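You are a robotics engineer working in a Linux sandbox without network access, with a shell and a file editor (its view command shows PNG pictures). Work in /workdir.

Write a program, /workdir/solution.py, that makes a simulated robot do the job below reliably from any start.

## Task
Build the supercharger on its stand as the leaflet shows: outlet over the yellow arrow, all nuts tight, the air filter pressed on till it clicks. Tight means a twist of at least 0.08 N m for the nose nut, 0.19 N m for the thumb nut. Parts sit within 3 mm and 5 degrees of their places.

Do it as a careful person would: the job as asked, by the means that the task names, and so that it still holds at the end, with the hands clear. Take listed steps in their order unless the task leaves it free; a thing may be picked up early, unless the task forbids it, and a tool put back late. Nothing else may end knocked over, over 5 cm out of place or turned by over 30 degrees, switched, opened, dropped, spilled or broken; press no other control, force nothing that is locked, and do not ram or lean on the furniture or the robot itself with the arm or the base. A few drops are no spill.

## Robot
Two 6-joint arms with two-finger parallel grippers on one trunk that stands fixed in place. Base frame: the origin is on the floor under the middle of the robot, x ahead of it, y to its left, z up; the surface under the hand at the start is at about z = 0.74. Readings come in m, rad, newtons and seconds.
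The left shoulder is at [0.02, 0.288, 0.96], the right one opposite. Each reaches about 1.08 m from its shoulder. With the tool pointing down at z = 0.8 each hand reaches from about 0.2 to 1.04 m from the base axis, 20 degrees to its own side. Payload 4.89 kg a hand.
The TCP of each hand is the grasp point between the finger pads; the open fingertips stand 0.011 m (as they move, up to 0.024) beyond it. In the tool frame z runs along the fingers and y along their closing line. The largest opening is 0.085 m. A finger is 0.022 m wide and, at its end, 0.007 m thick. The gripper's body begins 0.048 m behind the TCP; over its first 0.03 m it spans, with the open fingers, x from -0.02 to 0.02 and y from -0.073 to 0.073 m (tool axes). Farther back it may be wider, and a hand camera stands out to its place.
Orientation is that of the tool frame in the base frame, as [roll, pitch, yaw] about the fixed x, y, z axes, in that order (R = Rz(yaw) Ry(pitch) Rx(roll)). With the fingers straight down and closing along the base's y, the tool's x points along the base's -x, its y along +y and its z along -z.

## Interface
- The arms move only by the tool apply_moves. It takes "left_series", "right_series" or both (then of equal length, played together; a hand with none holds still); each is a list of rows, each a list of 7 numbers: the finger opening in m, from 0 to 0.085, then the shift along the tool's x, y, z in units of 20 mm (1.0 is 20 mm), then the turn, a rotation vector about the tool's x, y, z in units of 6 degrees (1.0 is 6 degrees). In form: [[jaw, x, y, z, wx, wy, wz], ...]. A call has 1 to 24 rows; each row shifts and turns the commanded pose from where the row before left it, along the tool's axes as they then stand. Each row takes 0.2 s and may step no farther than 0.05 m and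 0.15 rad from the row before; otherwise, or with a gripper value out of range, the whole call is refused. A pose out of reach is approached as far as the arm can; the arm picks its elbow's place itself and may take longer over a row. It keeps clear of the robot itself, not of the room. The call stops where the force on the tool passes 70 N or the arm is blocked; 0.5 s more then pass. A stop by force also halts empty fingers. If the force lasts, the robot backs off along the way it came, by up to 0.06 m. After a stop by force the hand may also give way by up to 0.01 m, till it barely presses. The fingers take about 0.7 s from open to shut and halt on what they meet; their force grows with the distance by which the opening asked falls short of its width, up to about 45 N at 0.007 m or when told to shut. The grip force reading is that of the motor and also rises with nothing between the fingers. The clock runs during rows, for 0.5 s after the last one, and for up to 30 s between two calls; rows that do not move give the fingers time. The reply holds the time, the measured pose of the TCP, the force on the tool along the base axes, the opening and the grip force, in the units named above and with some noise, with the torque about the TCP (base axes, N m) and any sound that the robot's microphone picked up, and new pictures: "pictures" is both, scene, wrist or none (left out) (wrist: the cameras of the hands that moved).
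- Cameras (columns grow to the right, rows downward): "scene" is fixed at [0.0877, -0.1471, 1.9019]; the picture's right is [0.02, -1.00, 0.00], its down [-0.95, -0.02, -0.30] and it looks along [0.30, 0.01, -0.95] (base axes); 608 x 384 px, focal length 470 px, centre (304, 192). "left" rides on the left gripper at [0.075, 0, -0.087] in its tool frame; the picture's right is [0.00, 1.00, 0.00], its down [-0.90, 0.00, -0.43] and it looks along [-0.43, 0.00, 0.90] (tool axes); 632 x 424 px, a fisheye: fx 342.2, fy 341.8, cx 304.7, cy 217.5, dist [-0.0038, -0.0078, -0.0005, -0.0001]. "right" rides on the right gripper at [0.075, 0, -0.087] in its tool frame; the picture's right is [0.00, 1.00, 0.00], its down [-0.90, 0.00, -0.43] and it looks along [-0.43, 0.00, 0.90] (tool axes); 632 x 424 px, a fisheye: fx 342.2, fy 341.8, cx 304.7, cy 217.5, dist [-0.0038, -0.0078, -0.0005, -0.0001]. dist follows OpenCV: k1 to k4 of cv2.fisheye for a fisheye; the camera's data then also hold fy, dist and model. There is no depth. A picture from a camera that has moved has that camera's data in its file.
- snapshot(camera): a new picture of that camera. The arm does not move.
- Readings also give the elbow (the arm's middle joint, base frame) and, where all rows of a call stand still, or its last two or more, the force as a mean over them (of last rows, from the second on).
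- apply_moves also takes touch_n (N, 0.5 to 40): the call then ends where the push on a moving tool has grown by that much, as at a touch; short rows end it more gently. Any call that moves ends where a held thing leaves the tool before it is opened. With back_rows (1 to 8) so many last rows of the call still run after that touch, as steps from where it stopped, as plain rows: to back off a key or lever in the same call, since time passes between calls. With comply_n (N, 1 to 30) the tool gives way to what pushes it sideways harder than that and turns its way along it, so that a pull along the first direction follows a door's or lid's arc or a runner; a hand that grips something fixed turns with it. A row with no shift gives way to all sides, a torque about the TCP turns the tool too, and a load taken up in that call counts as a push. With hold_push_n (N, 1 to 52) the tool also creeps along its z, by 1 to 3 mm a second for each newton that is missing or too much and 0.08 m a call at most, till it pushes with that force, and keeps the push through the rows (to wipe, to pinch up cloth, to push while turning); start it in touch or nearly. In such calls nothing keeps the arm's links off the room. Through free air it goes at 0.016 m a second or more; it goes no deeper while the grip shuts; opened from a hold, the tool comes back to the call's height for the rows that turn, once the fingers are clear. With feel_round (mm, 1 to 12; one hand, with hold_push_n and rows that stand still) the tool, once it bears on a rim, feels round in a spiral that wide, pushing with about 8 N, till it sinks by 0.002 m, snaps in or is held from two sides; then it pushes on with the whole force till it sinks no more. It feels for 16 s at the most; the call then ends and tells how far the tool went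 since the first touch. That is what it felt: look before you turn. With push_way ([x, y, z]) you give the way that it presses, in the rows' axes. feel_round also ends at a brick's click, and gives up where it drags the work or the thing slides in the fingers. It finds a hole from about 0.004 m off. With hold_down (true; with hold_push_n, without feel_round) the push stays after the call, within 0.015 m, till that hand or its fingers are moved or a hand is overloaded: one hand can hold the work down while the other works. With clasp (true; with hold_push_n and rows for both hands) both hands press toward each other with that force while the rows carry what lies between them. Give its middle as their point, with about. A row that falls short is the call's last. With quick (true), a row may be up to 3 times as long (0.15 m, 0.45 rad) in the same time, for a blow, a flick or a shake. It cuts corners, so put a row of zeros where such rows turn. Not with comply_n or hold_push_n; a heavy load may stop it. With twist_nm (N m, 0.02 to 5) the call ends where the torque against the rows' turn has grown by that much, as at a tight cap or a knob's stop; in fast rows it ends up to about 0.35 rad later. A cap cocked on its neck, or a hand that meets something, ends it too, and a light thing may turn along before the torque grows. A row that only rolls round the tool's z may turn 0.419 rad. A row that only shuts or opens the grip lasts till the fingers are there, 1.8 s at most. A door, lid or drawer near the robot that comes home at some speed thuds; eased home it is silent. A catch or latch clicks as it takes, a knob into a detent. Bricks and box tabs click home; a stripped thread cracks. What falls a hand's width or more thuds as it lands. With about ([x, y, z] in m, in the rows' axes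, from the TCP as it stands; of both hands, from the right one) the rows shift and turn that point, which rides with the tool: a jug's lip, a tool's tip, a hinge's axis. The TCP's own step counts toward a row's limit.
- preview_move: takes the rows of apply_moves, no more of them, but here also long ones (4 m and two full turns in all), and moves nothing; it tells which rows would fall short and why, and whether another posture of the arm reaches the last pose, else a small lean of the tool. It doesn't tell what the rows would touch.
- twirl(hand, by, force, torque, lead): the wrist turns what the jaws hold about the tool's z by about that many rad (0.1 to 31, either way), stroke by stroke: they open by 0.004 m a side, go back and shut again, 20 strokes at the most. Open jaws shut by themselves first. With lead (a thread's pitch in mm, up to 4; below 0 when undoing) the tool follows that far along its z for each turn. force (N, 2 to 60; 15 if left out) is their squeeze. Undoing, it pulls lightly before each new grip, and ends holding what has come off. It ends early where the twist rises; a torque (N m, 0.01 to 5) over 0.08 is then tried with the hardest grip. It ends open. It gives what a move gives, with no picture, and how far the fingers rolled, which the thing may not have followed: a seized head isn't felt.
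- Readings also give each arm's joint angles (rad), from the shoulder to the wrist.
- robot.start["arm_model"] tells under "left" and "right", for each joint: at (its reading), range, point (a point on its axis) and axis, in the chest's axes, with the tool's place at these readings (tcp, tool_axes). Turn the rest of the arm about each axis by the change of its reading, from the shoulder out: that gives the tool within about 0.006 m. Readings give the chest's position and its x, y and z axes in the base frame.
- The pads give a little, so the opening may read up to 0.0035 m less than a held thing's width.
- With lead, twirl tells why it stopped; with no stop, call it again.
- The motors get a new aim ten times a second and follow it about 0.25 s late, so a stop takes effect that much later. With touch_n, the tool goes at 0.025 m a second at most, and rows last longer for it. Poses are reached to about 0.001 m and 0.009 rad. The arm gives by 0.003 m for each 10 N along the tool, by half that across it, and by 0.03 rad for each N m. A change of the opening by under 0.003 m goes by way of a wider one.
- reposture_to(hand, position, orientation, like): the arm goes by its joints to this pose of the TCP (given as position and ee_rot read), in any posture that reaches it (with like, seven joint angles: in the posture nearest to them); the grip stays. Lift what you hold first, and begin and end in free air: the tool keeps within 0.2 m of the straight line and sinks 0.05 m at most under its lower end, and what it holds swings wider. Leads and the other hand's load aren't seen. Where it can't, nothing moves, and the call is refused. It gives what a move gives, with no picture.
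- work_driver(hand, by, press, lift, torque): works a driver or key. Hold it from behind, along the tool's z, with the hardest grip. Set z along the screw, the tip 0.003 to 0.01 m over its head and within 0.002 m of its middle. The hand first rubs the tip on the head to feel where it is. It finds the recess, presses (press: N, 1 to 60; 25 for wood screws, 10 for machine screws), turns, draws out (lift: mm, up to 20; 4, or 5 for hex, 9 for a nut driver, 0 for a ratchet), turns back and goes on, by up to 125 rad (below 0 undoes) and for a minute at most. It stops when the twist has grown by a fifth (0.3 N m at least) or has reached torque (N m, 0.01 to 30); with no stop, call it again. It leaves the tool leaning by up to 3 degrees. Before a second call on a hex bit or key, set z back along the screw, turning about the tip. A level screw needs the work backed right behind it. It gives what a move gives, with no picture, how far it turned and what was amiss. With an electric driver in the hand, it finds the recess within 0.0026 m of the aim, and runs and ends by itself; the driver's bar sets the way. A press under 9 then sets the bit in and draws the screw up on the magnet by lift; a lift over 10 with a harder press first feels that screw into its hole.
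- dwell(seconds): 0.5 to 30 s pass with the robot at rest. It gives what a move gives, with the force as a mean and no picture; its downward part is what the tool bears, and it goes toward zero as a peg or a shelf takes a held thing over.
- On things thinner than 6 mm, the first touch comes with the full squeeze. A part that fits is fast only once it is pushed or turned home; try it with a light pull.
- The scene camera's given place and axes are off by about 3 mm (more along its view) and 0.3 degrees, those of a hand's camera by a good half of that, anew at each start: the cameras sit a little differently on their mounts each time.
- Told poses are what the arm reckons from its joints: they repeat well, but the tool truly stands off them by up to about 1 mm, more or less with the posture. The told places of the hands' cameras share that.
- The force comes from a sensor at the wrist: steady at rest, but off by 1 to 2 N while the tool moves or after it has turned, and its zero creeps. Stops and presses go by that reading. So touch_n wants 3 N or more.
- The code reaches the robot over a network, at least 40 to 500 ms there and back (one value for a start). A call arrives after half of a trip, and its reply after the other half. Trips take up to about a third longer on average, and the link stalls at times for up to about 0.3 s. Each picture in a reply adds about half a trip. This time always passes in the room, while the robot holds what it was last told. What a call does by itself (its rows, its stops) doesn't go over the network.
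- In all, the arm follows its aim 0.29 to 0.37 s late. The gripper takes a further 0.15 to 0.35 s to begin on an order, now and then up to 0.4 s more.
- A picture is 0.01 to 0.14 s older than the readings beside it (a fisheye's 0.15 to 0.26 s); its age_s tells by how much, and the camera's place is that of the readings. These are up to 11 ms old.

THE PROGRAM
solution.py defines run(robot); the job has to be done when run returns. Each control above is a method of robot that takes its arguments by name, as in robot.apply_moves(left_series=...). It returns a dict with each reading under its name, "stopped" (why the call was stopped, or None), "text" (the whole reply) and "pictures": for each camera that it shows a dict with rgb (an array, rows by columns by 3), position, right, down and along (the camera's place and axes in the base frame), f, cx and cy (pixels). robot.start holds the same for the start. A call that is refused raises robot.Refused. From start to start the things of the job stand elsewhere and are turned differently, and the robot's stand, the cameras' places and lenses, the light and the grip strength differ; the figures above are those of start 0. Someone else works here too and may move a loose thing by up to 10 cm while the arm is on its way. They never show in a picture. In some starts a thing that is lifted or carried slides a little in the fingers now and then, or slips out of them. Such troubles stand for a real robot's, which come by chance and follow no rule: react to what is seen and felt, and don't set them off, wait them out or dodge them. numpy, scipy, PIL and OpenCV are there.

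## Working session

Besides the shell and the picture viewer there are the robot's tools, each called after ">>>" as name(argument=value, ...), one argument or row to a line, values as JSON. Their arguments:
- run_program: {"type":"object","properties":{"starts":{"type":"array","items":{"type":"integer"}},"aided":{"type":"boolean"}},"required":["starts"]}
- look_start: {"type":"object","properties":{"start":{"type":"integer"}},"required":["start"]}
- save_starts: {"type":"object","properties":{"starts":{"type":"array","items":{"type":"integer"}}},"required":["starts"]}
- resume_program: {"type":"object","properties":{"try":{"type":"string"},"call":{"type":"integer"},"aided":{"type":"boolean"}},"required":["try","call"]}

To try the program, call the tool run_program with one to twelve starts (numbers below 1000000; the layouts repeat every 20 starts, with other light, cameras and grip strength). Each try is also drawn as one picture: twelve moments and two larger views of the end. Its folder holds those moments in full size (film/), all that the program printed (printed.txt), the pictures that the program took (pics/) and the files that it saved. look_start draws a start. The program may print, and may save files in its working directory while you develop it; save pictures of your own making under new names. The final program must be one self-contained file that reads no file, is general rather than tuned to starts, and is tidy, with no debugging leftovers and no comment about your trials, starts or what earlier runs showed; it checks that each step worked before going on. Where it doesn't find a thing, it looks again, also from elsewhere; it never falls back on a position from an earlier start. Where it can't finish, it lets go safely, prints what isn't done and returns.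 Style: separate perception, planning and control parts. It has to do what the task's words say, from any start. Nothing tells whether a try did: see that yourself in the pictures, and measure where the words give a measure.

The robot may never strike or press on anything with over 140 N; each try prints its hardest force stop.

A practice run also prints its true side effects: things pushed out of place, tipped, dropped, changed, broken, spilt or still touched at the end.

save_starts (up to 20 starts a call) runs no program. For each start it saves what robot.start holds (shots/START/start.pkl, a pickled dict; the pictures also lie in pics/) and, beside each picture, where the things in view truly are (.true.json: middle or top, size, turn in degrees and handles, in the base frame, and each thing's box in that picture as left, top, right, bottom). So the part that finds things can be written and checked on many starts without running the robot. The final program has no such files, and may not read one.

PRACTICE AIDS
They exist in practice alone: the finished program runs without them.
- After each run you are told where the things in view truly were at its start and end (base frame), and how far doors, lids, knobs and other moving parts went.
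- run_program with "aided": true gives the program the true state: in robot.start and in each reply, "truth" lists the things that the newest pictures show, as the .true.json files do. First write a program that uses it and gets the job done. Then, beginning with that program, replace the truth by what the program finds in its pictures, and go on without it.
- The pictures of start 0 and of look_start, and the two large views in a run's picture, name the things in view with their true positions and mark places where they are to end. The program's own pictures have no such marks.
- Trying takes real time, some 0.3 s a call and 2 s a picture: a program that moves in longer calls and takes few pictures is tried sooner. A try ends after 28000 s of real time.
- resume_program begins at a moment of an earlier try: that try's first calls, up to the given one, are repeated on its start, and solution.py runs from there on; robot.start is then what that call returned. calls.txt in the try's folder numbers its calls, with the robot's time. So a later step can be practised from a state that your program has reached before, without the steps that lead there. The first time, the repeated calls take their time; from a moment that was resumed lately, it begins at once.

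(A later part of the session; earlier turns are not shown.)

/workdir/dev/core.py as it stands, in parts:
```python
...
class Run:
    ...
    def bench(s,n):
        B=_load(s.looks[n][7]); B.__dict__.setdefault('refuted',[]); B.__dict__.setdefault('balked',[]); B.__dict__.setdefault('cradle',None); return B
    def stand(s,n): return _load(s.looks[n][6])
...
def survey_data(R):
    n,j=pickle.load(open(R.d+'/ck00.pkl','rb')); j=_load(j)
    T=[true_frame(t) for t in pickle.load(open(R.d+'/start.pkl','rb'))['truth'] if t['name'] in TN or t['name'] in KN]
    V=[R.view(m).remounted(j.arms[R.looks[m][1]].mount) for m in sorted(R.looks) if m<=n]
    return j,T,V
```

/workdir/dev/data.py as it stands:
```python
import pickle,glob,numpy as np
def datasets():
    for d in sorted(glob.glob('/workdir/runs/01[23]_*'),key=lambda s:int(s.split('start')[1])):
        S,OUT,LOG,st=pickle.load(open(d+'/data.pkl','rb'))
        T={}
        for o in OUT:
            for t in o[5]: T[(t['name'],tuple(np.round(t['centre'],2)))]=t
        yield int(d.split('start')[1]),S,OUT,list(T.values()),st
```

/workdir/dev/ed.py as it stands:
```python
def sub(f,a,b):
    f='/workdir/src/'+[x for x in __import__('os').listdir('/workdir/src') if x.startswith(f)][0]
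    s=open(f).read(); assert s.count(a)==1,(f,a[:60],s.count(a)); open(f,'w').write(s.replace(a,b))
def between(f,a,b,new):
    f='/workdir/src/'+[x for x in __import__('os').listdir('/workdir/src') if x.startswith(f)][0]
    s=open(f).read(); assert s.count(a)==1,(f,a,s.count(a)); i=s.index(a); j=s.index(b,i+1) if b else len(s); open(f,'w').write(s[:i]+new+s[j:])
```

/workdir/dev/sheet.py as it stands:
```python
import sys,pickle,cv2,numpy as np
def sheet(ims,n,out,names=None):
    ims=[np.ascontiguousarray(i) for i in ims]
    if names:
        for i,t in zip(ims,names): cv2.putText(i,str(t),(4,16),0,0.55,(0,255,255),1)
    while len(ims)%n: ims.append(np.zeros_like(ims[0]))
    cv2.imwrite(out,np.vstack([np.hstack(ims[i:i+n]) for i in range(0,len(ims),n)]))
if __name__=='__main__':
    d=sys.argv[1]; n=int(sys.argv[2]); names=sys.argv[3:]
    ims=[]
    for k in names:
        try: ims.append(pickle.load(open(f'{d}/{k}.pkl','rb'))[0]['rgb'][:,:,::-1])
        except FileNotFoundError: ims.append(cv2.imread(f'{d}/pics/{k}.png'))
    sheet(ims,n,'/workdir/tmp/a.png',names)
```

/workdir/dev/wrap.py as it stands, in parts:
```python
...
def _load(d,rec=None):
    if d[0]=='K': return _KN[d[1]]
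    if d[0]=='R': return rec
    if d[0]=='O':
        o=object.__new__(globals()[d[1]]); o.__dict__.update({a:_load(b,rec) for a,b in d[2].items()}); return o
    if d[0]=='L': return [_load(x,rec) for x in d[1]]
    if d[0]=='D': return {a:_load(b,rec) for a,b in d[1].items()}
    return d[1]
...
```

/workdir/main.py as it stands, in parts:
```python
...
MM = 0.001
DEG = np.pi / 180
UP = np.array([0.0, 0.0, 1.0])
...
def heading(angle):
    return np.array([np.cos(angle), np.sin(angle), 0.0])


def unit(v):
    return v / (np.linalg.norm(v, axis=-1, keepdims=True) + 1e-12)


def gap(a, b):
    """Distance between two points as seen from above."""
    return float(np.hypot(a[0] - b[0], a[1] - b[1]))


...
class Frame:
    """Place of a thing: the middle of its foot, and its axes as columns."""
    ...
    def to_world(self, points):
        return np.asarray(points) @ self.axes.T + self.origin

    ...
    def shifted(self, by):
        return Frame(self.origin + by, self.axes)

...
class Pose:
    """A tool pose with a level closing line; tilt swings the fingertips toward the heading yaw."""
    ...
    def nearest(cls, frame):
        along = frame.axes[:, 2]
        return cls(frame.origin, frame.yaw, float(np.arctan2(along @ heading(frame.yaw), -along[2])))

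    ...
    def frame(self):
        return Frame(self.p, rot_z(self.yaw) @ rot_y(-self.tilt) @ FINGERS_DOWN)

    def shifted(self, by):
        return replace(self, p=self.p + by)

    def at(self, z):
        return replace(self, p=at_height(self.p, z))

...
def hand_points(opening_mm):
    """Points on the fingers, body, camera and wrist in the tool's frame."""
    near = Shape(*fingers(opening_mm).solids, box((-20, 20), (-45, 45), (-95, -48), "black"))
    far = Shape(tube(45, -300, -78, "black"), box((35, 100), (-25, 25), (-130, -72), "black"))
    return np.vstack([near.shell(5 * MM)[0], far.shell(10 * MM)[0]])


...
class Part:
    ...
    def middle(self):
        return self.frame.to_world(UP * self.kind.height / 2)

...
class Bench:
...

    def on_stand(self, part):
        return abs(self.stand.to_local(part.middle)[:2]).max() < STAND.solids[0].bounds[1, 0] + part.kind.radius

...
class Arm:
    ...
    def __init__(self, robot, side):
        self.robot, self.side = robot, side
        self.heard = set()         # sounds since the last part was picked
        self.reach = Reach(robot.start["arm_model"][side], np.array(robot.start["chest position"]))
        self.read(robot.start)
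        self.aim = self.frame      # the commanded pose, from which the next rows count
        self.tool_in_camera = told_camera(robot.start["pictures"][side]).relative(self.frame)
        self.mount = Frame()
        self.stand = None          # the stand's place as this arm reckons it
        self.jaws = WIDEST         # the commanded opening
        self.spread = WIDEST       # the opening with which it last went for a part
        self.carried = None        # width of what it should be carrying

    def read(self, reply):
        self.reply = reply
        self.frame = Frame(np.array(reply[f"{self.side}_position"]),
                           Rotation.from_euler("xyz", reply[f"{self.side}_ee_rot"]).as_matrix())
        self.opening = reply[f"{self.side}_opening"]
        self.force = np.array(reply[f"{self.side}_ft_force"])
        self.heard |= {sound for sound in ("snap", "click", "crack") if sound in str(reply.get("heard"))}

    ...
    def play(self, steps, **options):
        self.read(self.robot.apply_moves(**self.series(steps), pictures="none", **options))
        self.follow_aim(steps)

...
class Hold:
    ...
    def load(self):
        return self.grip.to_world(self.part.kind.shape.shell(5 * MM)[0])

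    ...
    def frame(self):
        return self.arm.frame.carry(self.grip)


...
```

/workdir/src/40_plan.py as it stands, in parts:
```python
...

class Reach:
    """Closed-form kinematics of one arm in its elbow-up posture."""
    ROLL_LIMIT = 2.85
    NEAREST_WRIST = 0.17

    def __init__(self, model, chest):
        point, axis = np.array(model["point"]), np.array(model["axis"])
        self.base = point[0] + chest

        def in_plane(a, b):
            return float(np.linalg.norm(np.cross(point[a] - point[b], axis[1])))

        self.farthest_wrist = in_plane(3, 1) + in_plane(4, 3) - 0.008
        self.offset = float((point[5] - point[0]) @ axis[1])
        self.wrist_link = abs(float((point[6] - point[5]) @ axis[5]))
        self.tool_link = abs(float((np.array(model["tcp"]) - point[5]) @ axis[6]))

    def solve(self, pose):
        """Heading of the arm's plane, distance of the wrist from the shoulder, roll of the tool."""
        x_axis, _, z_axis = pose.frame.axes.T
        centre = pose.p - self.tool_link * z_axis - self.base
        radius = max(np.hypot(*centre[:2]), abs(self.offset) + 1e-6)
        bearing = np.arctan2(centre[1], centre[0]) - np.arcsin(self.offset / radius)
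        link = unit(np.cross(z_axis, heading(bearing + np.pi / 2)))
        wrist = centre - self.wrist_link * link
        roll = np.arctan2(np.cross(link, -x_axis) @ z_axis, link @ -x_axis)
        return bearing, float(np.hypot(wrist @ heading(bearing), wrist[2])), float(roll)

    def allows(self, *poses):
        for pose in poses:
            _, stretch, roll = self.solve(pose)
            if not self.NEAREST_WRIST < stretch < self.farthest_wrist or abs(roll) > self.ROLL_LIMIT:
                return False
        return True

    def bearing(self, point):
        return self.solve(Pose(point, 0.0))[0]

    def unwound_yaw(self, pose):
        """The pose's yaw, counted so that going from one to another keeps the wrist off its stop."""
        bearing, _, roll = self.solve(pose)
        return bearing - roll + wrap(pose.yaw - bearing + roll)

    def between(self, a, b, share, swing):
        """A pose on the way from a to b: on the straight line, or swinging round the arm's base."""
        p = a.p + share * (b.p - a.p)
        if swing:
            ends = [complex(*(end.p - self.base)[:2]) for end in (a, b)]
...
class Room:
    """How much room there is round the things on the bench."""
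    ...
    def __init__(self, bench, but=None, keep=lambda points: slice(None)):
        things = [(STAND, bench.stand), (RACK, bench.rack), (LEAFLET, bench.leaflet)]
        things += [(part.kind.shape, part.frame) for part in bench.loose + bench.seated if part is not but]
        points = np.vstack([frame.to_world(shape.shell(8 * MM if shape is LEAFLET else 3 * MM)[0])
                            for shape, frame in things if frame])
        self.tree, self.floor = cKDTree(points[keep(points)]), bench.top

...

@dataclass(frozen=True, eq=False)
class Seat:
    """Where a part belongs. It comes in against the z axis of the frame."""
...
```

```bash
cd /workdir; F='^##|PRINT|plan |seen_grip|slid|shut_on|blocked|feel'; awk '/## DROP spacer/,/## RESULT spacer/' runs/026_start5/trace.txt | grep -E "$F|check spacer" | sed 's/stopped=stopped in row//; s/the force on the tool changed.*/TOUCH/' | cut -c1-150 | head -30; echo; awk '/## DROP shaft collar/,/## RESULT shaft collar/' runs/026_start5/trace.txt | grep -E "$F|check shaft" | sed 's/stopped=stopped in row//; s/the force on the tool changed.*/TOUCH/' | cut -c1-150 | head -40; echo;  awk '/## DROP rotor/,/## RESULT rotor/' runs/026_start8/trace.txt | grep -E "PRINT|plan |check rotor|shut_on" | cut -c1-150 | head -24; grep -B12 'PICK FAILED spacer' runs/026_start8/trace.txt | cut -c1-150;  grep -B8 'PICK FAILED nose' runs/026_start5/trace.txt | cut -c1-150
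```

```text
## DROP spacer h 67 tilt 21 from [738.2 104.9 767.5] call 354
## has spacer [660.1 -11.6 757. ] axis z 0 merit 0.88 true [661.  -9. 756.] tilt 90 call 359
   plan spacer right yaw 163 tilt 39 > yaw 73 tilt -51
   check spacer False 0.66 moved 0.0 [-31.4   8.3  21.5]
   check spacer True 0.69 moved 2.1 [-0.2 -0.7  1. ]
   plan spacer right yaw 163 tilt 39 > yaw 73 tilt -51
   check spacer False 0.88 moved 0.0 [-0.9 -2.6  1. ]
   PRINT spacer: it is no longer where it was
## has spacer [660.1 -11.6 757. ] axis z 0 merit 0.88 true [661.  -9. 756.] tilt 90 call 371
   plan spacer right yaw -17 tilt -45 > yaw 13 tilt 45
   check spacer True 0.19 moved 19.7 [-40.9  25.6  21.5]
   check spacer True 0.89 moved 2.2 [-1.  -0.4  1. ]
   plan spacer right yaw -17 tilt -45 > yaw 13 tilt 45
   check spacer True 0.76 moved 2.0 [-0.8 -0.6  1. ]
381 t620 move<feel<pick r n8 p[655.2  -8.1 776.6] F[0.  0.  0.4] T[-10 -40  10] o26.0 hardest press of base, trunk or arm so far=76 N stops so far=2
383 t622 set_jaws<shut_on<pick r n1 p[655.3  -8.2 776.7] F[0.1 0.3 0.1] T[-20 -10  40] o12.8 hardest press of base, trunk or arm so far=76 N stops so 
   seen_grip spacer at [-36.3  -0.5 -10.9] d [ 1.  -0.1 -1.6] rot 0.0 sup 0.65 true-seen [-2.4  0.6  1.5] tilt 90
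   PRINT spacer: it slipped in the fingers
## has spacer [483.2 674.2 767.5] axis z 1 merit 0.57 true [582. 283. 767.] tilt 0 call 410
   plan spacer left yaw 45 tilt 0 > yaw -15 tilt 0
   check spacer True 0.26 moved 24.7 [-83.1 410.2   0.5]
   plan spacer left yaw 45 tilt 0 > yaw -15 tilt 0
## RESULT spacer ok [582. 283. 767.] tilt 0 call 415

## DROP shaft collar h 141 tilt 15 from [378.8 277.9 745. ] call 476
## has shaft collar [386.5 274.3 748.5] axis z 0 merit 0.63 true [388. 274. 749.] tilt 90 call 481
   plan shaft collar left yaw -34 tilt 0 > yaw -34 tilt 0
   check shaft collar True 0.79 moved 2.1 [ 0.4 -0.5 -0.5]
   plan shaft collar left yaw -34 tilt 0 > yaw -34 tilt 0
   check shaft collar True 0.81 moved 2.0 [ 0.3 -0.5 -0.5]
574 t795 move<feel<pick l n7 p[387.2 274.2 765.4] F[ 0.4 -1.   0.5] T[130  60  10] o28.7 hardest press of base, trunk or arm so far=76 N stops so far=
577 t798 set_jaws<shut_on<pick l n1 p[387.4 274.1 765.5] F[ 0.4  0.3 -0.2] T[-50  60   0] o16.8 hardest press of base, trunk or arm so far=76 N stops 
   seen_grip shaft collar at [-6.4 -0.  17. ] d [-0.1  0.   0.1] rot -0.1 sup 0.80 true-seen [ 1.1  0.5 -0.6] tilt 90
   seen_grip shaft collar at [-6.3 -0.1 24.6] d [ 0.1 -0.   7.6] rot 4.2 sup 0.83 true-seen [ 0.7  1.  -0.8] tilt 88
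586 t811 move<feel<slide_on l n5 p[ 716.6 -119.6  771.7] F[-0.4  0.4  4.4] T[ 50 150  10] o16.3 hardest press of base, trunk or arm so far=76 N stops 
   slid shaft collar short -0.8 end 0.0
## has shaft collar [ 719.  -121.2  748.5] axis z 0 merit 1.00 true [ 723. -115.  748.] tilt 90 call 588
   plan shaft collar right yaw -34 tilt -45 > yaw 146 tilt 45
   check shaft collar True 0.78 moved 7.0 [ 0.2 -0.7  0.5]
   plan shaft collar right yaw -34 tilt -45 > yaw 146 tilt 45
   check shaft collar True 0.68 moved 7.0 [ 0.2 -0.6  0.5]
607 t844 move<feel<pick r n9 p[ 731.5 -121.1  766.6] F[ 0.8 -0.1  0.1] T[20 90 30] o28.7 hardest press of base, trunk or arm so far=76 N stops so far=
610 t847 set_jaws<shut_on<pick r n1 p[ 732.6 -121.   766.6] F[ 0.3 -0.2  0.1] T[ 10  30 -10] o16.3 hardest press of base, trunk or arm so far=76 N sto
   seen_grip shaft collar at [-7.7 -2.4 15.7] d [ 1.1 -0.1 -1.2] rot -0.1 sup 0.82 true-seen [-1.8  2.2  1.2] tilt 90
   seen_grip shaft collar at [-7.8 -2.3 15.5] d [-0.1  0.1 -0.2] rot -0.3 sup 0.73 true-seen [0.5 1.1 0.7] tilt 180
619 t860 move<feel<slide_on r n2 p[453.1 307.5 764.7] F[-3.7 -2.2  8.5] T[-30 170  30] o16.3 hardest press of base, trunk or arm so far=76 N stops so 
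   slid shaft collar short 8.9 end 10.3
## has shaft collar [439.  318.8 745. ] axis z -1 merit 1.00 true [438. 315. 745.] tilt 180 call 621
   plan shaft collar left yaw 11 tilt 0 > yaw -30 tilt 0
   check shaft collar True 0.68 moved 5.3 [-0.8 -1.2 -0. ]
   plan shaft collar left yaw 11 tilt 0 > yaw -30 tilt 0
## RESULT shaft collar ok [438. 315. 745.] tilt 180 call 628

   plan rotor left yaw -34 tilt 0 > yaw -64 tilt -0
   check rotor True 0.27 moved 1.2 [ 44.5 -33.6  -0. ]
   plan rotor left yaw -34 tilt 0 > yaw -64 tilt -0
   check rotor True 0.22 moved 0.8 [ 44.6 -32.9  -0. ]
161 t306 set_jaws<shut_on<pick l n1 p[615.2 119.4 775.7] F[-0.4 -0.4  0.1] T[ 60 -50 -10] o0.0
   PRINT rotor: the fingers did not get hold of it
   plan rotor left yaw 145 tilt 0 > yaw -65 tilt 0
   check rotor True 0.13 moved 0.5 [ 45.2 -32.9  -0. ]
   plan rotor left yaw 145 tilt 0 > yaw -65 tilt 0
   check rotor True 0.32 moved 15.1 [ 35.  -44.6  -0. ]
   PRINT rotor: there is too little room for the fingers
   PRINT rotor: there is no way to take it to its place
   plan rotor left yaw -19 tilt -16 > yaw -19 tilt -16
   check rotor True 0.23 moved 1.4 [ 1.7 -3.7 -0. ]
   plan rotor left yaw -19 tilt -16 > yaw -19 tilt -16
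   check rotor True 0.21 moved 4.0 [-2.1 -6.1 -0. ]
   PRINT rotor: there is too little room for the fingers
   PRINT rotor: there is no way to take it to its place
   plan rotor right yaw -18 tilt 8 > yaw 30 tilt 8
   check rotor False 1.00 moved 0.0 [ 398.  -671.8   70. ]
   PRINT rotor: it is no longer where it was
   PRINT rotor: the right hand did not get through
   plan rotor left yaw -20 tilt 0 > yaw -50 tilt 0
   check rotor True 0.18 moved 3.4 [-59.4  17.   -0. ]
357 t636 can_reach<choose<approach
   plan spacer left yaw -90 tilt 0 > yaw -30 tilt 0
358 t640 move<travel<pick l n6 p[542.5 178.7 929.9] F[-3.3  0.5  0.4] T[ -10 -530 -150] o25.6
359 t642 move<go<travel l n2 p[542.3 178.7 835. ] F[-2.8  0.1  0.9] T[  50 -440 -170] o25.6
360 t642 look<pick<drops
   check spacer True 0.29 moved 18.0 [21.7 15.6 21.5]
361 t644 move<go<settle l n1 p[529.2 191.5 834.4] F[-2.5 -0.2  0.6] T[  80 -410 -150] o25.6
362 t645 move<go<settle l n1 p[529.5 191.4 834.2] F[-2.4  0.1  0.6] T[  30 -390 -130] o25.6
363 t648 move<feel<pick l n6 p[529.9 191.4 806.1] F[-0.2  0.4 -0.4] T[-30 -20 -30] o25.6
364 t649 move<go<settle l n1 p[529.8 191.4 806.2] F[0.  0.2 0.1] T[-10   0 -30] o25.6
365 t650 move<go<settle l n1 p[529.8 191.5 806.1] F[-0.1  0.2  0.1] T[-10 -10 -30] o25.6
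366 t652 set_jaws<shut_on<pick l n1 p[529.8 191.4 806.1] F[-0.2  0.2  0.3] T[-10 -10 -30] o3.5
## PICK FAILED spacer the fingers did not get hold of it
119 t196 look<pick<drops
   check nose nut True 0.82 moved 12.7 [  7.3 -36.1  -0. ]
120 t197 move<go<settle r n1 p[735.6 -65.4 799. ] F[ 0.4  1.6 -1. ] T[-210    0  -60] o29.2
121 t198 move<go<settle r n1 p[735.6 -65.3 799.2] F[ 0.3  1.6 -0.9] T[-220   10  -70] o29.2
122 t200 move<feel<pick r n7 p[735.1 -64.7 768. ] F[ 0.  -0.2 -0.4] T[20  0 10] o29.2
123 t201 move<go<settle r n1 p[735.2 -64.7 768.2] F[ 0.  -0.6 -0.3] T[90 10 10] o29.2
124 t202 move<go<settle r n1 p[735.2 -64.8 768.2] F[ 0.  -0.5 -0.1] T[ 70  10 -10] o29.2
125 t203 set_jaws<shut_on<pick r n1 p[735.1 -64.9 767.1] F[-0.3 -0.5 -0.1] T[ 50 -40 -10] o6.5
## PICK FAILED nose nut the fingers did not get hold of it
```

```bash
cd /workdir; for s in 1 4 5 8; do echo == $s; grep -E 'leant|blocked|struck' runs/026_start$s/trace.txt | sed -E 's/F\[.*\] o[0-9.]+//; s/the commanded pose.*pose//' | cut -c1-260 | head -8; done; grep -l -E 'leant|blocked' runs/02[0-5]*/trace.txt
```

```text
== 1
691 t1395 move<go<travel l n4 p[ 746.9 -221.   855.9]  stopped=stopped in row 4 (left hand): the arm was blocked (forearm on something outside); the commanded pose is now the measured one the left forearm leant on something, up to 52 N= stops so far=1
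692 t1396 move<travel<put_back l n3 p[ 748. -220.  952.]  the left forearm leant on something, up to 15 N= stops so far=1
716 t1436 move<go<travel l n4 p[ 746.6 -220.6  857.2]  stopped=stopped in row 4 (left hand): the arm was blocked (forearm on something outside); the commanded pose is now the measured one the left forearm leant on something, up to 50 N= stops so far=2
717 t1438 move<travel<put_back l n3 p[ 747.7 -220.4  952.2]  the left forearm leant on something, up to 13 N= stops so far=2
741 t1475 move<go<travel l n4 p[ 747.7 -220.6  855.3]  stopped=stopped in row 4 (left hand): the arm was blocked (forearm on something outside); the commanded pose is now the measured one the left forearm leant on something, up to 51 N= stops so far=3
742 t1477 move<travel<put_back l n3 p[ 748.9 -219.3  954.7]  the left forearm leant on something, up to 10 N= stops so far=3
765 t1513 move<go<travel l n4 p[ 746.9 -221.3  852.1]  stopped=stopped in row 4 (left hand): the arm was blocked (forearm on something outside); the commanded pose is now the measured one the left forearm leant on something, up to 31 N= stops so far=4
766 t1514 move<travel<put_back l n3 p[ 747.5 -221.3  954.4]  the left forearm leant on something, up to 6 N= stops so far=4
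== 4
151 t328 move<go<travel l n3 p[ 722.1 -205.9  803.4]  stopped=stopped in row 3 (left hand): the arm was blocked (forearm on something outside); the commanded pose is now the measured one the left forearm leant on something, up to 33 N= stops so far=1
152 t330 move<travel<put_back l n3 p[ 721.5 -205.4  912.3]  the left forearm leant on something, up to 13 N= stops so far=1
175 t371 move<go<travel l n3 p[ 721.9 -205.8  802.2]  stopped=stopped in row 3 (left hand): the arm was blocked (forearm on something outside); the commanded pose is now the measured one the left forearm leant on something, up to 35 N= stops so far=2
176 t373 move<travel<put_back l n3 p[ 721.5 -205.3  913.8]  the left forearm leant on something, up to 13 N= stops so far=2
== 5
303 t481 move<go<travel r n7 p[ 893.3 -525.5  980. ]  the right forearm leant on something, up to 34 N= hardest press of base, trunk or arm so far=34 N
304 t483 move<go<travel r n1 p[ 892.  -514.8  979.1]  stopped=stopped in row 1 (right hand): the arm was blocked (forearm on something outside); the commanded pose is now the measured one the right forearm leant on something, up to 77 N= hardest press of base,
310 t489 move<go<travel r n7 p[ 836.2 -528.   980.9]  stopped=stopped in row 5 (right hand): the arm was blocked; the commanded pose is now the measured one the right forearm leant on something, up to 45 N= hardest press of base, trunk or arm so far=76 N stops
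311 t490 set_jaws<let_go<recover r n1 p[ 836.1 -528.1  980.5]  the right forearm leant on something, up to 5 N= hardest press of base, trunk or arm so far=76 N stops so far=2
312 t491 move<let_go<recover r n2 p[ 835.9 -528.1 1010.3]  the right forearm leant on something, up to 19 N= hardest press of base, trunk or arm so far=76 N stops so far=2
313 t494 move<travel<look_at r n9 p[ 900.8 -433.3 1010.3]  the right forearm leant on something, up to 7 N= hardest press of base, trunk or arm so far=76 N stops so far=2
== 8
```

```bash
cd /workdir; python3 - <<'E'
exec(open("dev/core.py").read())
for s in (1,4,5,8):
    R=Run('026_start%d'%s); B=R.bench(max(R.looks))
    print(s,'stand',B.stand.origin,'leaflet',B.leaflet.origin,B.leaflet.yaw/DEG,'rack',B.rack.origin)
    for n,c in R.calls.items():
        r=c[4]
        if 'blocked' in str(r.get('stopped')) or any('leant' in k for k in r):
            side='left' if 'left_series' in c[3] else 'right'
            f=Frame(np.array(r[side+'_position']),Rotation.from_euler('xyz',r[side+'_ee_rot']).as_matrix()); p=Pose.nearest(f)
            print('  ',n,c[2][:3],side,p.p,'yaw %.0f tilt %.0f'%(p.yaw/DEG,p.tilt/DEG),'elbow',r[side+'_elbow'],np.array(r[side+'_joint angles']),str(r.get('stopped'))[30:90],[k+str(r[k]) for k in r if 'leant' in k])
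E
```

```text
1 stand [ 0.69 -0.05  0.74] leaflet [ 0.91 -0.12  0.74] 1.7583643605709893 rack [0.78 0.11 0.74]
   691 ['move', 'go', 'travel'] left [ 0.75 -0.22  0.86] yaw -4 tilt 51 elbow [0.341, 0.1588, 1.143] [0.73 1.13 0.   0.99 2.88 2.06 0.46] the arm was blocked (forearm on something outside); the comm ['the left forearm leant on something, up to 52 N']
   692 ['move', 'travel', 'put_back'] left [ 0.75 -0.22  0.95] yaw -4 tilt 50 elbow [0.3231, 0.1762, 1.189] [0.73 1.   0.   0.96 2.73 2.06 0.46]  ['the left forearm leant on something, up to 15 N']
   716 ['move', 'go', 'travel'] left [ 0.75 -0.22  0.86] yaw -4 tilt 51 elbow [0.341, 0.1589, 1.1429] [0.73 1.12 0.   0.99 2.89 2.06 0.45] the arm was blocked (forearm on something outside); the comm ['the left forearm leant on something, up to 50 N']
   717 ['move', 'travel', 'put_back'] left [ 0.75 -0.22  0.95] yaw -4 tilt 50 elbow [0.3231, 0.1761, 1.189] [0.73 1.   0.   0.97 2.73 2.06 0.45]  ['the left forearm leant on something, up to 13 N']
   741 ['move', 'go', 'travel'] left [ 0.75 -0.22  0.86] yaw -3 tilt 51 elbow [0.342, 0.1581, 1.14] [0.73 1.13 0.   0.98 2.88 2.08 0.47] the arm was blocked (forearm on something outside); the comm ['the left forearm leant on something, up to 51 N']
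   742 ['move', 'travel', 'put_back'] left [ 0.75 -0.22  0.95] yaw -3 tilt 51 elbow [0.322, 0.1759, 1.1881] [0.73 1.   0.   0.96 2.72 2.08 0.47]  ['the left forearm leant on something, up to 10 N']
   765 ['move', 'go', 'travel'] left [ 0.75 -0.22  0.85] yaw -2 tilt 51 elbow [0.341, 0.156, 1.1369] [0.74 1.14 0.   0.97 2.86 2.09 0.48] the arm was blocked (forearm on something outside); the comm ['the left forearm leant on something, up to 31 N']
   766 ['move', 'travel', 'put_back'] left [ 0.75 -0.22  0.95] yaw -2 tilt 51 elbow [0.322, 0.1729, 1.186] [0.73 1.01 0.   0.94 2.71 2.09 0.48]  ['the left forearm leant on something, up to 6 N']
   790 ['move', 'go', 'travel'] left [ 0.75 -0.22  0.85] yaw -2 tilt 51 elbow [0.341, 0.1549, 1.136] [0.74 1.14 0.   0.96 2.85 2.1  0.5 ] the arm was blocked (forearm on something outside); the comm ['the left forearm leant on something, up to 46 N']
   791 ['move', 'travel', 'put_back'] left [ 0.75 -0.22  0.95] yaw -2 tilt 51 elbow [0.3219, 0.1719, 1.185] [0.74 1.01 0.   0.94 2.7  2.1  0.5 ]  ['the left forearm leant on something, up to 11 N']
   815 ['move', 'go', 'travel'] left [ 0.75 -0.22  0.85] yaw -1 tilt 51 elbow [0.342, 0.1529, 1.1338] [0.74 1.15 0.   0.95 2.84 2.11 0.51] the arm was blocked (forearm on something outside); the comm ['the left forearm leant on something, up to 34 N']
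   816 ['move', 'travel', 'put_back'] left [ 0.75 -0.22  0.95] yaw -1 tilt 50 elbow [0.322, 0.172, 1.184] [0.74 1.01 0.   0.93 2.68 2.11 0.51]  ['the left forearm leant on something, up to 5 N']
4 stand [ 0.59 -0.05  0.74] leaflet [ 0.8  -0.11  0.74] 3.532096227538036 rack [0.68 0.11 0.74]
   151 ['move', 'go', 'travel'] left [ 0.72 -0.21  0.8 ] yaw -86 tilt 39 elbow [0.3901, 0.248, 1.165] [ 0.46  1.07  0.    1.07  2.53  1.   -0.93] the arm was blocked (forearm on something outside); the comm ['the left forearm leant on something, up to 33 N']
   152 ['move', 'travel', 'put_back'] left [ 0.72 -0.21  0.91] yaw -86 tilt 39 elbow [0.3612, 0.2619, 1.215] [ 0.46  0.93  0.    1.04  2.35  1.   -0.93]  ['the left forearm leant on something, up to 13 N']
   175 ['move', 'go', 'travel'] left [ 0.72 -0.21  0.8 ] yaw -87 tilt 39 elbow [0.391, 0.249, 1.164] [ 0.46  1.07  0.    1.07  2.52  0.98 -0.95] the arm was blocked (forearm on something outside); the comm ['the left forearm leant on something, up to 35 N']
   176 ['move', 'travel', 'put_back'] left [ 0.72 -0.21  0.91] yaw -87 tilt 39 elbow [0.3619, 0.263, 1.214] [ 0.46  0.93  0.    1.03  2.33  0.98 -0.95]  ['the left forearm leant on something, up to 13 N']
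5 stand [0.59 0.05 0.74] leaflet [0.8  0.03 0.74] 4.820714164793025 rack [0.68 0.21 0.75]
   303 ['move', 'go', 'travel'] right [ 0.89 -0.53  0.98] yaw 48 tilt 0 elbow [0.3839, -0.5089, 1.22] [-0.29  0.91  0.    0.65  1.57  1.57 -1.12]  ['the right forearm leant on something, up to 34 N']
   304 ['move', 'go', 'travel'] right [ 0.89 -0.51  0.98] yaw 47 tilt -0 elbow [0.3841, -0.5041, 1.2221] [-0.27  0.91  0.    0.66  1.57  1.57 -1.1 ]  the arm was blocked (forearm on something outside); the com ['the right forearm leant on something, up to 77 N']
   310 ['move', 'go', 'travel'] right [ 0.84 -0.53  0.98] yaw 24 tilt -0 elbow [0.3329, -0.5002, 1.2761] [-0.31  0.73  0.    0.97  1.7   1.57 -0.73]  the arm was blocked; the commanded pose is now the measured ['the right forearm leant on something, up to 45 N']
   311 ['set_jaws', 'let_go', 'recover'] right [ 0.84 -0.53  0.98] yaw 24 tilt -0 elbow [0.3329, -0.5002, 1.2761] [-0.31  0.73  0.    0.97  1.7   1.57 -0.73]  ['the right forearm leant on something, up to 5 N']
   312 ['move', 'let_go', 'recover'] right [ 0.84 -0.53  1.01] yaw 24 tilt -0 elbow [0.3298, -0.4992, 1.2779] [-0.31  0.72  0.    0.91  1.63  1.57 -0.73]  ['the right forearm leant on something, up to 19 N']
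   313 ['move', 'travel', 'look_at'] right [ 0.9  -0.43  1.01] yaw -124 tilt 0 elbow [0.3968, -0.473, 1.2141] [-0.18  0.93  0.    0.54  1.47  1.57  2.  ]  ['the right forearm leant on something, up to 7 N']
8 stand [ 0.54 -0.    0.74] leaflet [ 0.74 -0.04  0.74] -17.030551926905307 rack [0.63 0.32 0.74]
```

```bash
cd /workdir; rm -f tmp/a.png; python3 - <<'E'
import cv2,numpy as np
ims=[cv2.imread(f'shots/{s}/pics/000_scene.png') for s in (5,1,8,10,13,19)]
cv2.imwrite('tmp/a.png',np.vstack([np.hstack(ims[i:i+2]) for i in (0,2,4)]))
E
python3 - <<'E'
exec(open("dev/core.py").read())
import glob
for d in sorted(glob.glob('runs/02[256]_*/ck00.pkl')):
    j=_load(pickle.load(open(d,'rb'))[1]); B=j.bench; P=B.outline.points
    print(d.split('/')[1],'stand',B.stand.origin[:2],'x %.2f %.2f y %.2f %.2f'%(P[:,0].min(),P[:,0].max(),P[:,1].min(),P[:,1].max()),'rel y %.2f %.2f'%(P[:,1].min()-B.stand.origin[1],P[:,1].max()-B.stand.origin[1]),'parts y min %.2f'%min(p.middle[1] for p in B.loose))
E
```

```text
022_start0 stand [ 0.54 -0.1 ] x 0.29 0.96 y -0.72 0.55 rel y -0.62 0.65 parts y min -0.55
022_start10 stand [0.64 0.05] x 0.40 1.10 y -0.57 0.68 rel y -0.62 0.63 parts y min -0.27
022_start11 stand [ 0.49 -0.1 ] x 0.25 0.95 y -0.72 0.52 rel y -0.62 0.62 parts y min -0.42
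022_start12 stand [0.64 0.05] x 0.40 1.10 y -0.57 0.67 rel y -0.62 0.62 parts y min -0.35
022_start14 stand [0.59 0.05] x 0.34 1.05 y -0.57 0.67 rel y -0.62 0.62 parts y min -0.39
022_start15 stand [ 0.59 -0.05] x 0.35 1.01 y -0.67 0.57 rel y -0.62 0.62 parts y min -0.41
022_start16 stand [ 0.49 -0.1 ] x 0.24 0.95 y -0.72 0.52 rel y -0.62 0.62 parts y min -0.48
022_start18 stand [0.54 0.1 ] x 0.29 0.98 y -0.52 0.72 rel y -0.62 0.62 parts y min -0.26
022_start19 stand [ 0.84 -0.  ] x 0.60 1.30 y -0.62 0.62 rel y -0.62 0.62 parts y min -0.36
022_start3 stand [ 0.54 -0.1 ] x 0.29 0.97 y -0.72 0.52 rel y -0.62 0.62 parts y min -0.45
022_start6 stand [ 0.44 -0.05] x 0.20 0.87 y -0.67 0.57 rel y -0.62 0.62 parts y min -0.43
022_start7 stand [ 0.59 -0.05] x 0.34 1.00 y -0.67 0.57 rel y -0.62 0.62 parts y min -0.41
025_start1 stand [ 0.69 -0.05] x 0.44 1.16 y -0.68 0.58 rel y -0.63 0.63 parts y min -0.36
025_start13 stand [0.54 0.05] x 0.28 0.98 y -0.58 0.68 rel y -0.63 0.63 parts y min -0.30
025_start17 stand [0.69 0.05] x 0.42 1.13 y -0.59 0.69 rel y -0.64 0.64 parts y min -0.31
025_start23 stand [ 0.54 -0.1 ] x 0.28 0.99 y -0.73 0.54 rel y -0.63 0.64 parts y min -0.45
025_start31 stand [ 0.49 -0.1 ] x 0.21 0.98 y -0.76 0.56 rel y -0.66 0.66 parts y min -0.42
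025_start35 stand [ 0.59 -0.05] x 0.32 1.02 y -0.69 0.59 rel y -0.64 0.64 parts y min -0.41
025_start36 stand [ 0.49 -0.1 ] x 0.24 0.96 y -0.73 0.53 rel y -0.63 0.63 parts y min -0.48
025_start9 stand [ 0.54 -0.05] x 0.29 1.01 y -0.68 0.58 rel y -0.63 0.63 parts y min -0.44
026_start1 stand [ 0.69 -0.05] x 0.44 1.16 y -0.68 0.58 rel y -0.63 0.63 parts y min -0.36
026_start4 stand [ 0.59 -0.05] x 0.33 1.06 y -0.68 0.58 rel y -0.63 0.63 parts y min -0.44
026_start5 stand [0.59 0.05] x 0.33 1.03 y -0.58 0.68 rel y -0.63 0.63 parts y min -0.32
026_start8 stand [ 0.54 -0.  ] x 0.26 1.03 y -0.65 0.65 rel y -0.65 0.65 parts y min -0.40
```

View /workdir/tmp/a.png

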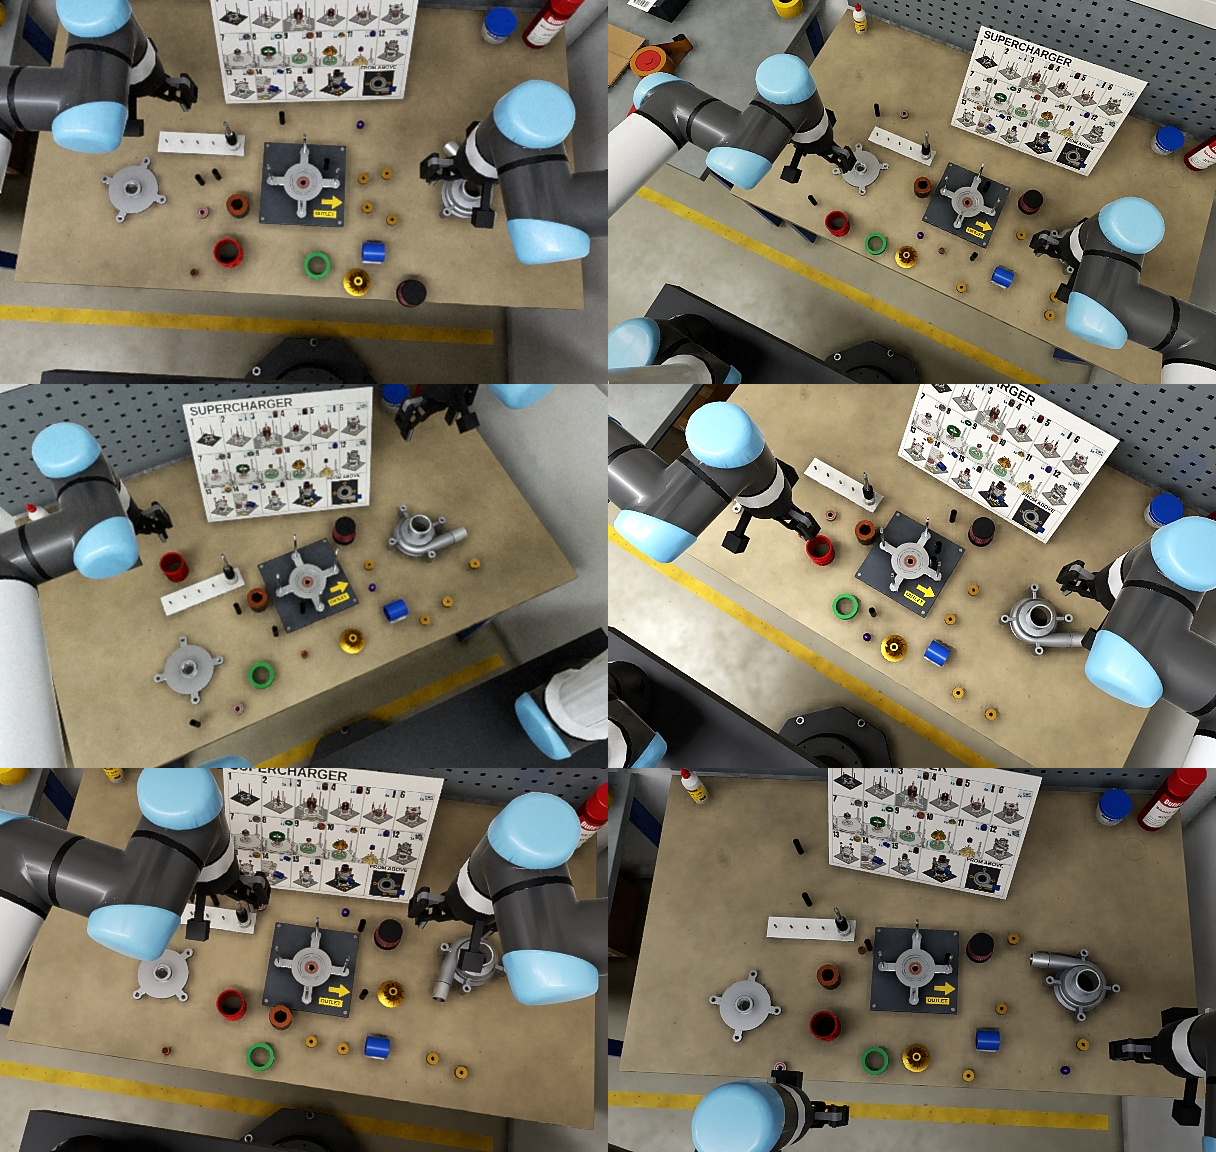

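```bash
cd /workdir; cp -r src tmp/src_026; cat dev/ed.py; cat > tmp/ed1.py <<'E'
exec(open('dev/ed.py').read())
between('40','class Reach:','    def allows(self','''class Reach:
    """Closed-form kinematics of one arm in its elbow-up posture."""
    ROLL_LIMIT = 2.85
    NEAREST_WRIST = 0.17
    LIMB_RADIUS = 0.06

    def __init__(self, model, chest):
        point, axis = np.array(model["point"]), np.array(model["axis"])
        self.base = point[0] + chest
        self.upper_arm, self.forearm = np.linalg.norm(np.cross(point[[3, 4]] - point[[1, 3]], axis[1]), axis=1)
        self.offset = float((point[5] - point[0]) @ axis[1])
        self.wrist_link = abs(float((point[6] - point[5]) @ axis[5]))
        self.tool_link = abs(float((np.array(model["tcp"]) - point[5]) @ axis[6]))

    def wrist(self, pose):
        """Heading of the arm's plane, and the wrist's last two joints as seen from the arm's base."""
        along = pose.frame.axes[:, 2]
        last = pose.p - self.tool_link * along - self.base
        radius = max(np.hypot(*last[:2]), abs(self.offset) + 1e-6)
        bearing = np.arctan2(last[1], last[0]) - np.arcsin(self.offset / radius)
        return bearing, last - self.wrist_link * unit(np.cross(along, heading(bearing + np.pi / 2))), last

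    def solve(self, pose):
        """Heading of the arm's plane, distance of the wrist from the shoulder, roll of the tool."""
        bearing, wrist, last = self.wrist(pose)
        x_axis, _, z_axis = pose.frame.axes.T
        roll = np.arctan2(np.cross(last - wrist, -x_axis) @ z_axis, (last - wrist) @ -x_axis)
        return bearing, float(np.hypot(wrist @ heading(bearing), wrist[2])), float(roll)

    def limbs(self, pose):
        """Points along the middle of the wrist and the forearm."""
        bearing, wrist, last = self.wrist(pose)
        cuff = wrist - self.offset * heading(bearing + np.pi / 2)
        stretch = np.linalg.norm(cuff)
        cosine = (self.upper_arm ** 2 + stretch ** 2 - self.forearm ** 2) / (2 * self.upper_arm * stretch)
        rise = np.arctan2(cuff[2], cuff @ heading(bearing)) + np.arccos(np.clip(cosine, -1, 1))
        elbow = self.upper_arm * (np.cos(rise) * heading(bearing) + np.sin(rise) * UP)
        return self.base + np.vstack([np.linspace(last, wrist, 4), np.linspace(wrist, cuff, 5), np.linspace(cuff, elbow, 12)])

''')
sub('40','if not self.NEAREST_WRIST < stretch < self.farthest_wrist or','if not self.NEAREST_WRIST < stretch < self.upper_arm + self.forearm - 8 * MM or')
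between('40','        self.tree, self.floor = cKDTree','@dataclass(frozen=True, eq=False)\nclass Seat','''        self.tree, self.bench = cKDTree(points[keep(points)]), bench

    def around(self, points, radius=0.0):
        return min(self.AMPLE, self.tree.query(points, distance_upper_bound=self.AMPLE + radius)[0].min() - radius)

    def for_hand(self, pose, opening):
        points = pose.frame.to_world(hand_points(round(opening / MM)))
        body = points[np.linalg.norm(points - pose.p, axis=1) > 0.08]
        return min(self.around(points), body[:, 2].min() - self.bench.top)

    def for_limbs(self, reach, pose):
        limbs = reach.limbs(pose)
        return min(self.around(limbs, reach.LIMB_RADIUS), limbs[:, 2].min() - reach.LIMB_RADIUS - self.bench.top)

    def for_arm(self, reach, pose, opening):
        """The room round hand and limbs. Nothing is known beside the bench, so the wrist must stay within its span."""
        if not self.bench.spans(reach.limbs(pose)[:9]):
            return 0.0
        return min(self.for_hand(pose, opening), self.for_limbs(reach, pose))

    def height_across(self, reach, a, b, body):
        """The lowest height at which the arm, with the points of hand and load, swings from a to b well clear."""
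        turn = abs(reach.unwound_yaw(a) - reach.unwound_yaw(b))
        z = max(a.p[2], b.p[2])
        swept = [reach.between(a.at(z), b.at(z), share, True)
                 for share in np.linspace(0, 1, 3 + int(gap(a.p, b.p) / 0.025 + turn / 0.25))]
        rise = max(0.0, self.bench.top + 0.085 - min(pose.frame.to_world(body)[:, 2].min() for pose in swept))
        while rise < 0.3 and any(min(self.around(pose.frame.to_world(body)), self.for_limbs(reach, pose)) < 0.012
                                 for pose in (pose.shifted(rise * UP) for pose in swept)):
            rise += 0.01
        return z + rise


''')
sub('30','''    def on_stand(self, part):''','''    def spans(self, points):
        """Whether all the points are over the bench top or in front of it."""
        if self.outline is None:
            return True
        low, high = self.outline.min_bound, self.outline.max_bound
        return bool((points[:, :2] < high).all() and (points[:, 1] > low[1]).all())

    def on_stand(self, part):''')
E
python3 tmp/ed1.py; cat > tmp/lim.py <<'E'
exec(open("dev/core.py").read())
import glob
for d in sorted(glob.glob('runs/02[256]_*/ck00.pkl')):
    try: R=Run(d.split('/')[1])
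    except Exception as e: print(d,e); continue
    s0=pickle.load(open(R.d+'/start.pkl','rb')); reach={s:Reach(s0['arm_model'][s],np.array(s0['chest position'])) for s in ('left','right')}
    looks=sorted(R.looks); lo=[]; room=None; k=None; eb=0; out=[]
    for n,c in R.calls.items():
        if c[1]!='apply_moves' or n<50: continue
        m=max([l for l in looks if l<=n]); B=R.bench(m)
        if (len(B.seated),len(B.loose))!=k: room=Room(B); room.AMPLE=.2; k=(len(B.seated),len(B.loose))
        r=c[4]; side='left' if 'left_series' in c[3] else 'right'
        p=Pose.nearest(Frame(np.array(r[side+'_position']),Rotation.from_euler('xyz',r[side+'_ee_rot']).as_matrix()))
        L=reach[side].limbs(p); lo.append((round(room.for_limbs(reach[side],p)*1e3),n,'blocked' in str(r.get('stopped'))))
        if not B.spans(L[:9]) and 'park' not in c[2]: out.append(n)
    print(R.name,sorted(lo)[:3],'blocked',[l for l in lo if l[2]][:3],'outside',out[:8])
E
python3 tmp/lim.py
```

```text
def sub(f,a,b):
    f='/workdir/src/'+[x for x in __import__('os').listdir('/workdir/src') if x.startswith(f)][0]
    s=open(f).read(); assert s.count(a)==1,(f,a[:60],s.count(a)); open(f,'w').write(s.replace(a,b))
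def between(f,a,b,new):
    f='/workdir/src/'+[x for x in __import__('os').listdir('/workdir/src') if x.startswith(f)][0]
    s=open(f).read(); assert s.count(a)==1,(f,a,s.count(a)); i=s.index(a); j=s.index(b,i+1) if b else len(s); open(f,'w').write(s[:i]+new+s[j:])
022_start0 [(92, 308, False), (92, 309, False), (101, 123, False)] blocked [] outside []
022_start10 [(93, 622, False), (93, 623, False), (104, 182, False)] blocked [] outside []
022_start11 [(113, 79, False), (113, 80, False), (113, 81, False)] blocked [] outside []
022_start12 [(66, 284, False), (66, 285, False), (91, 282, False)] blocked [] outside []
022_start14 [(65, 214, False), (65, 215, False), (65, 216, False)] blocked [] outside []
022_start15 [(101, 124, False), (101, 125, False), (102, 192, False)] blocked [] outside []
022_start16 [(154, 129, False), (154, 130, False), (155, 126, False)] blocked [] outside []
022_start18 [(109, 317, False), (110, 266, False), (110, 279, False)] blocked [] outside []
022_start19 [(198, 51, False), (199, 54, False), (199, 55, False)] blocked [] outside []
022_start3 [(73, 134, False), (73, 135, False), (73, 136, False)] blocked [] outside []
022_start6 [(71, 383, False), (71, 384, False), (92, 236, False)] blocked [] outside []
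022_start7 [(108, 203, False), (108, 204, False), (108, 205, False)] blocked [] outside []
025_start1 [(106, 58, False), (106, 59, False), (110, 56, False)] blocked [] outside []
025_start13 [(77, 369, False), (77, 370, False), (91, 686, False)] blocked [] outside []
025_start17 [] blocked [] outside []
025_start23 [] blocked [] outside []
025_start31 [] blocked [] outside []
025_start35 [(101, 183, False), (101, 184, False), (103, 257, False)] blocked [] outside []
025_start36 [(41, 214, False), (41, 215, False), (45, 213, False)] blocked [] outside []
025_start9 [(15, 307, False), (15, 308, False), (21, 303, False)] blocked [] outside []
026_start1 [(-2, 815, True), (-1, 765, True), (-1, 790, True)] blocked [(1, 691, True), (1, 716, True), (0, 741, True)] outside [428, 429, 431, 432, 433, 434, 436, 438]
026_start4 [(1, 151, True), (1, 175, True), (15, 417, False)] blocked [(1, 151, True), (1, 175, True)] outside [303, 304, 306, 307, 308, 309, 693, 694]
026_start5 [(-6, 610, False), (-5, 609, False), (-4, 607, False)] blocked [(200, 304, True), (200, 310, True)] outside [303, 304, 305, 306, 310, 311, 312, 316]
026_start8 [(-7, 79, False), (-7, 80, False), (-7, 81, False)] blocked [] outside [228, 230, 587, 588, 590, 591, 592, 593]
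```

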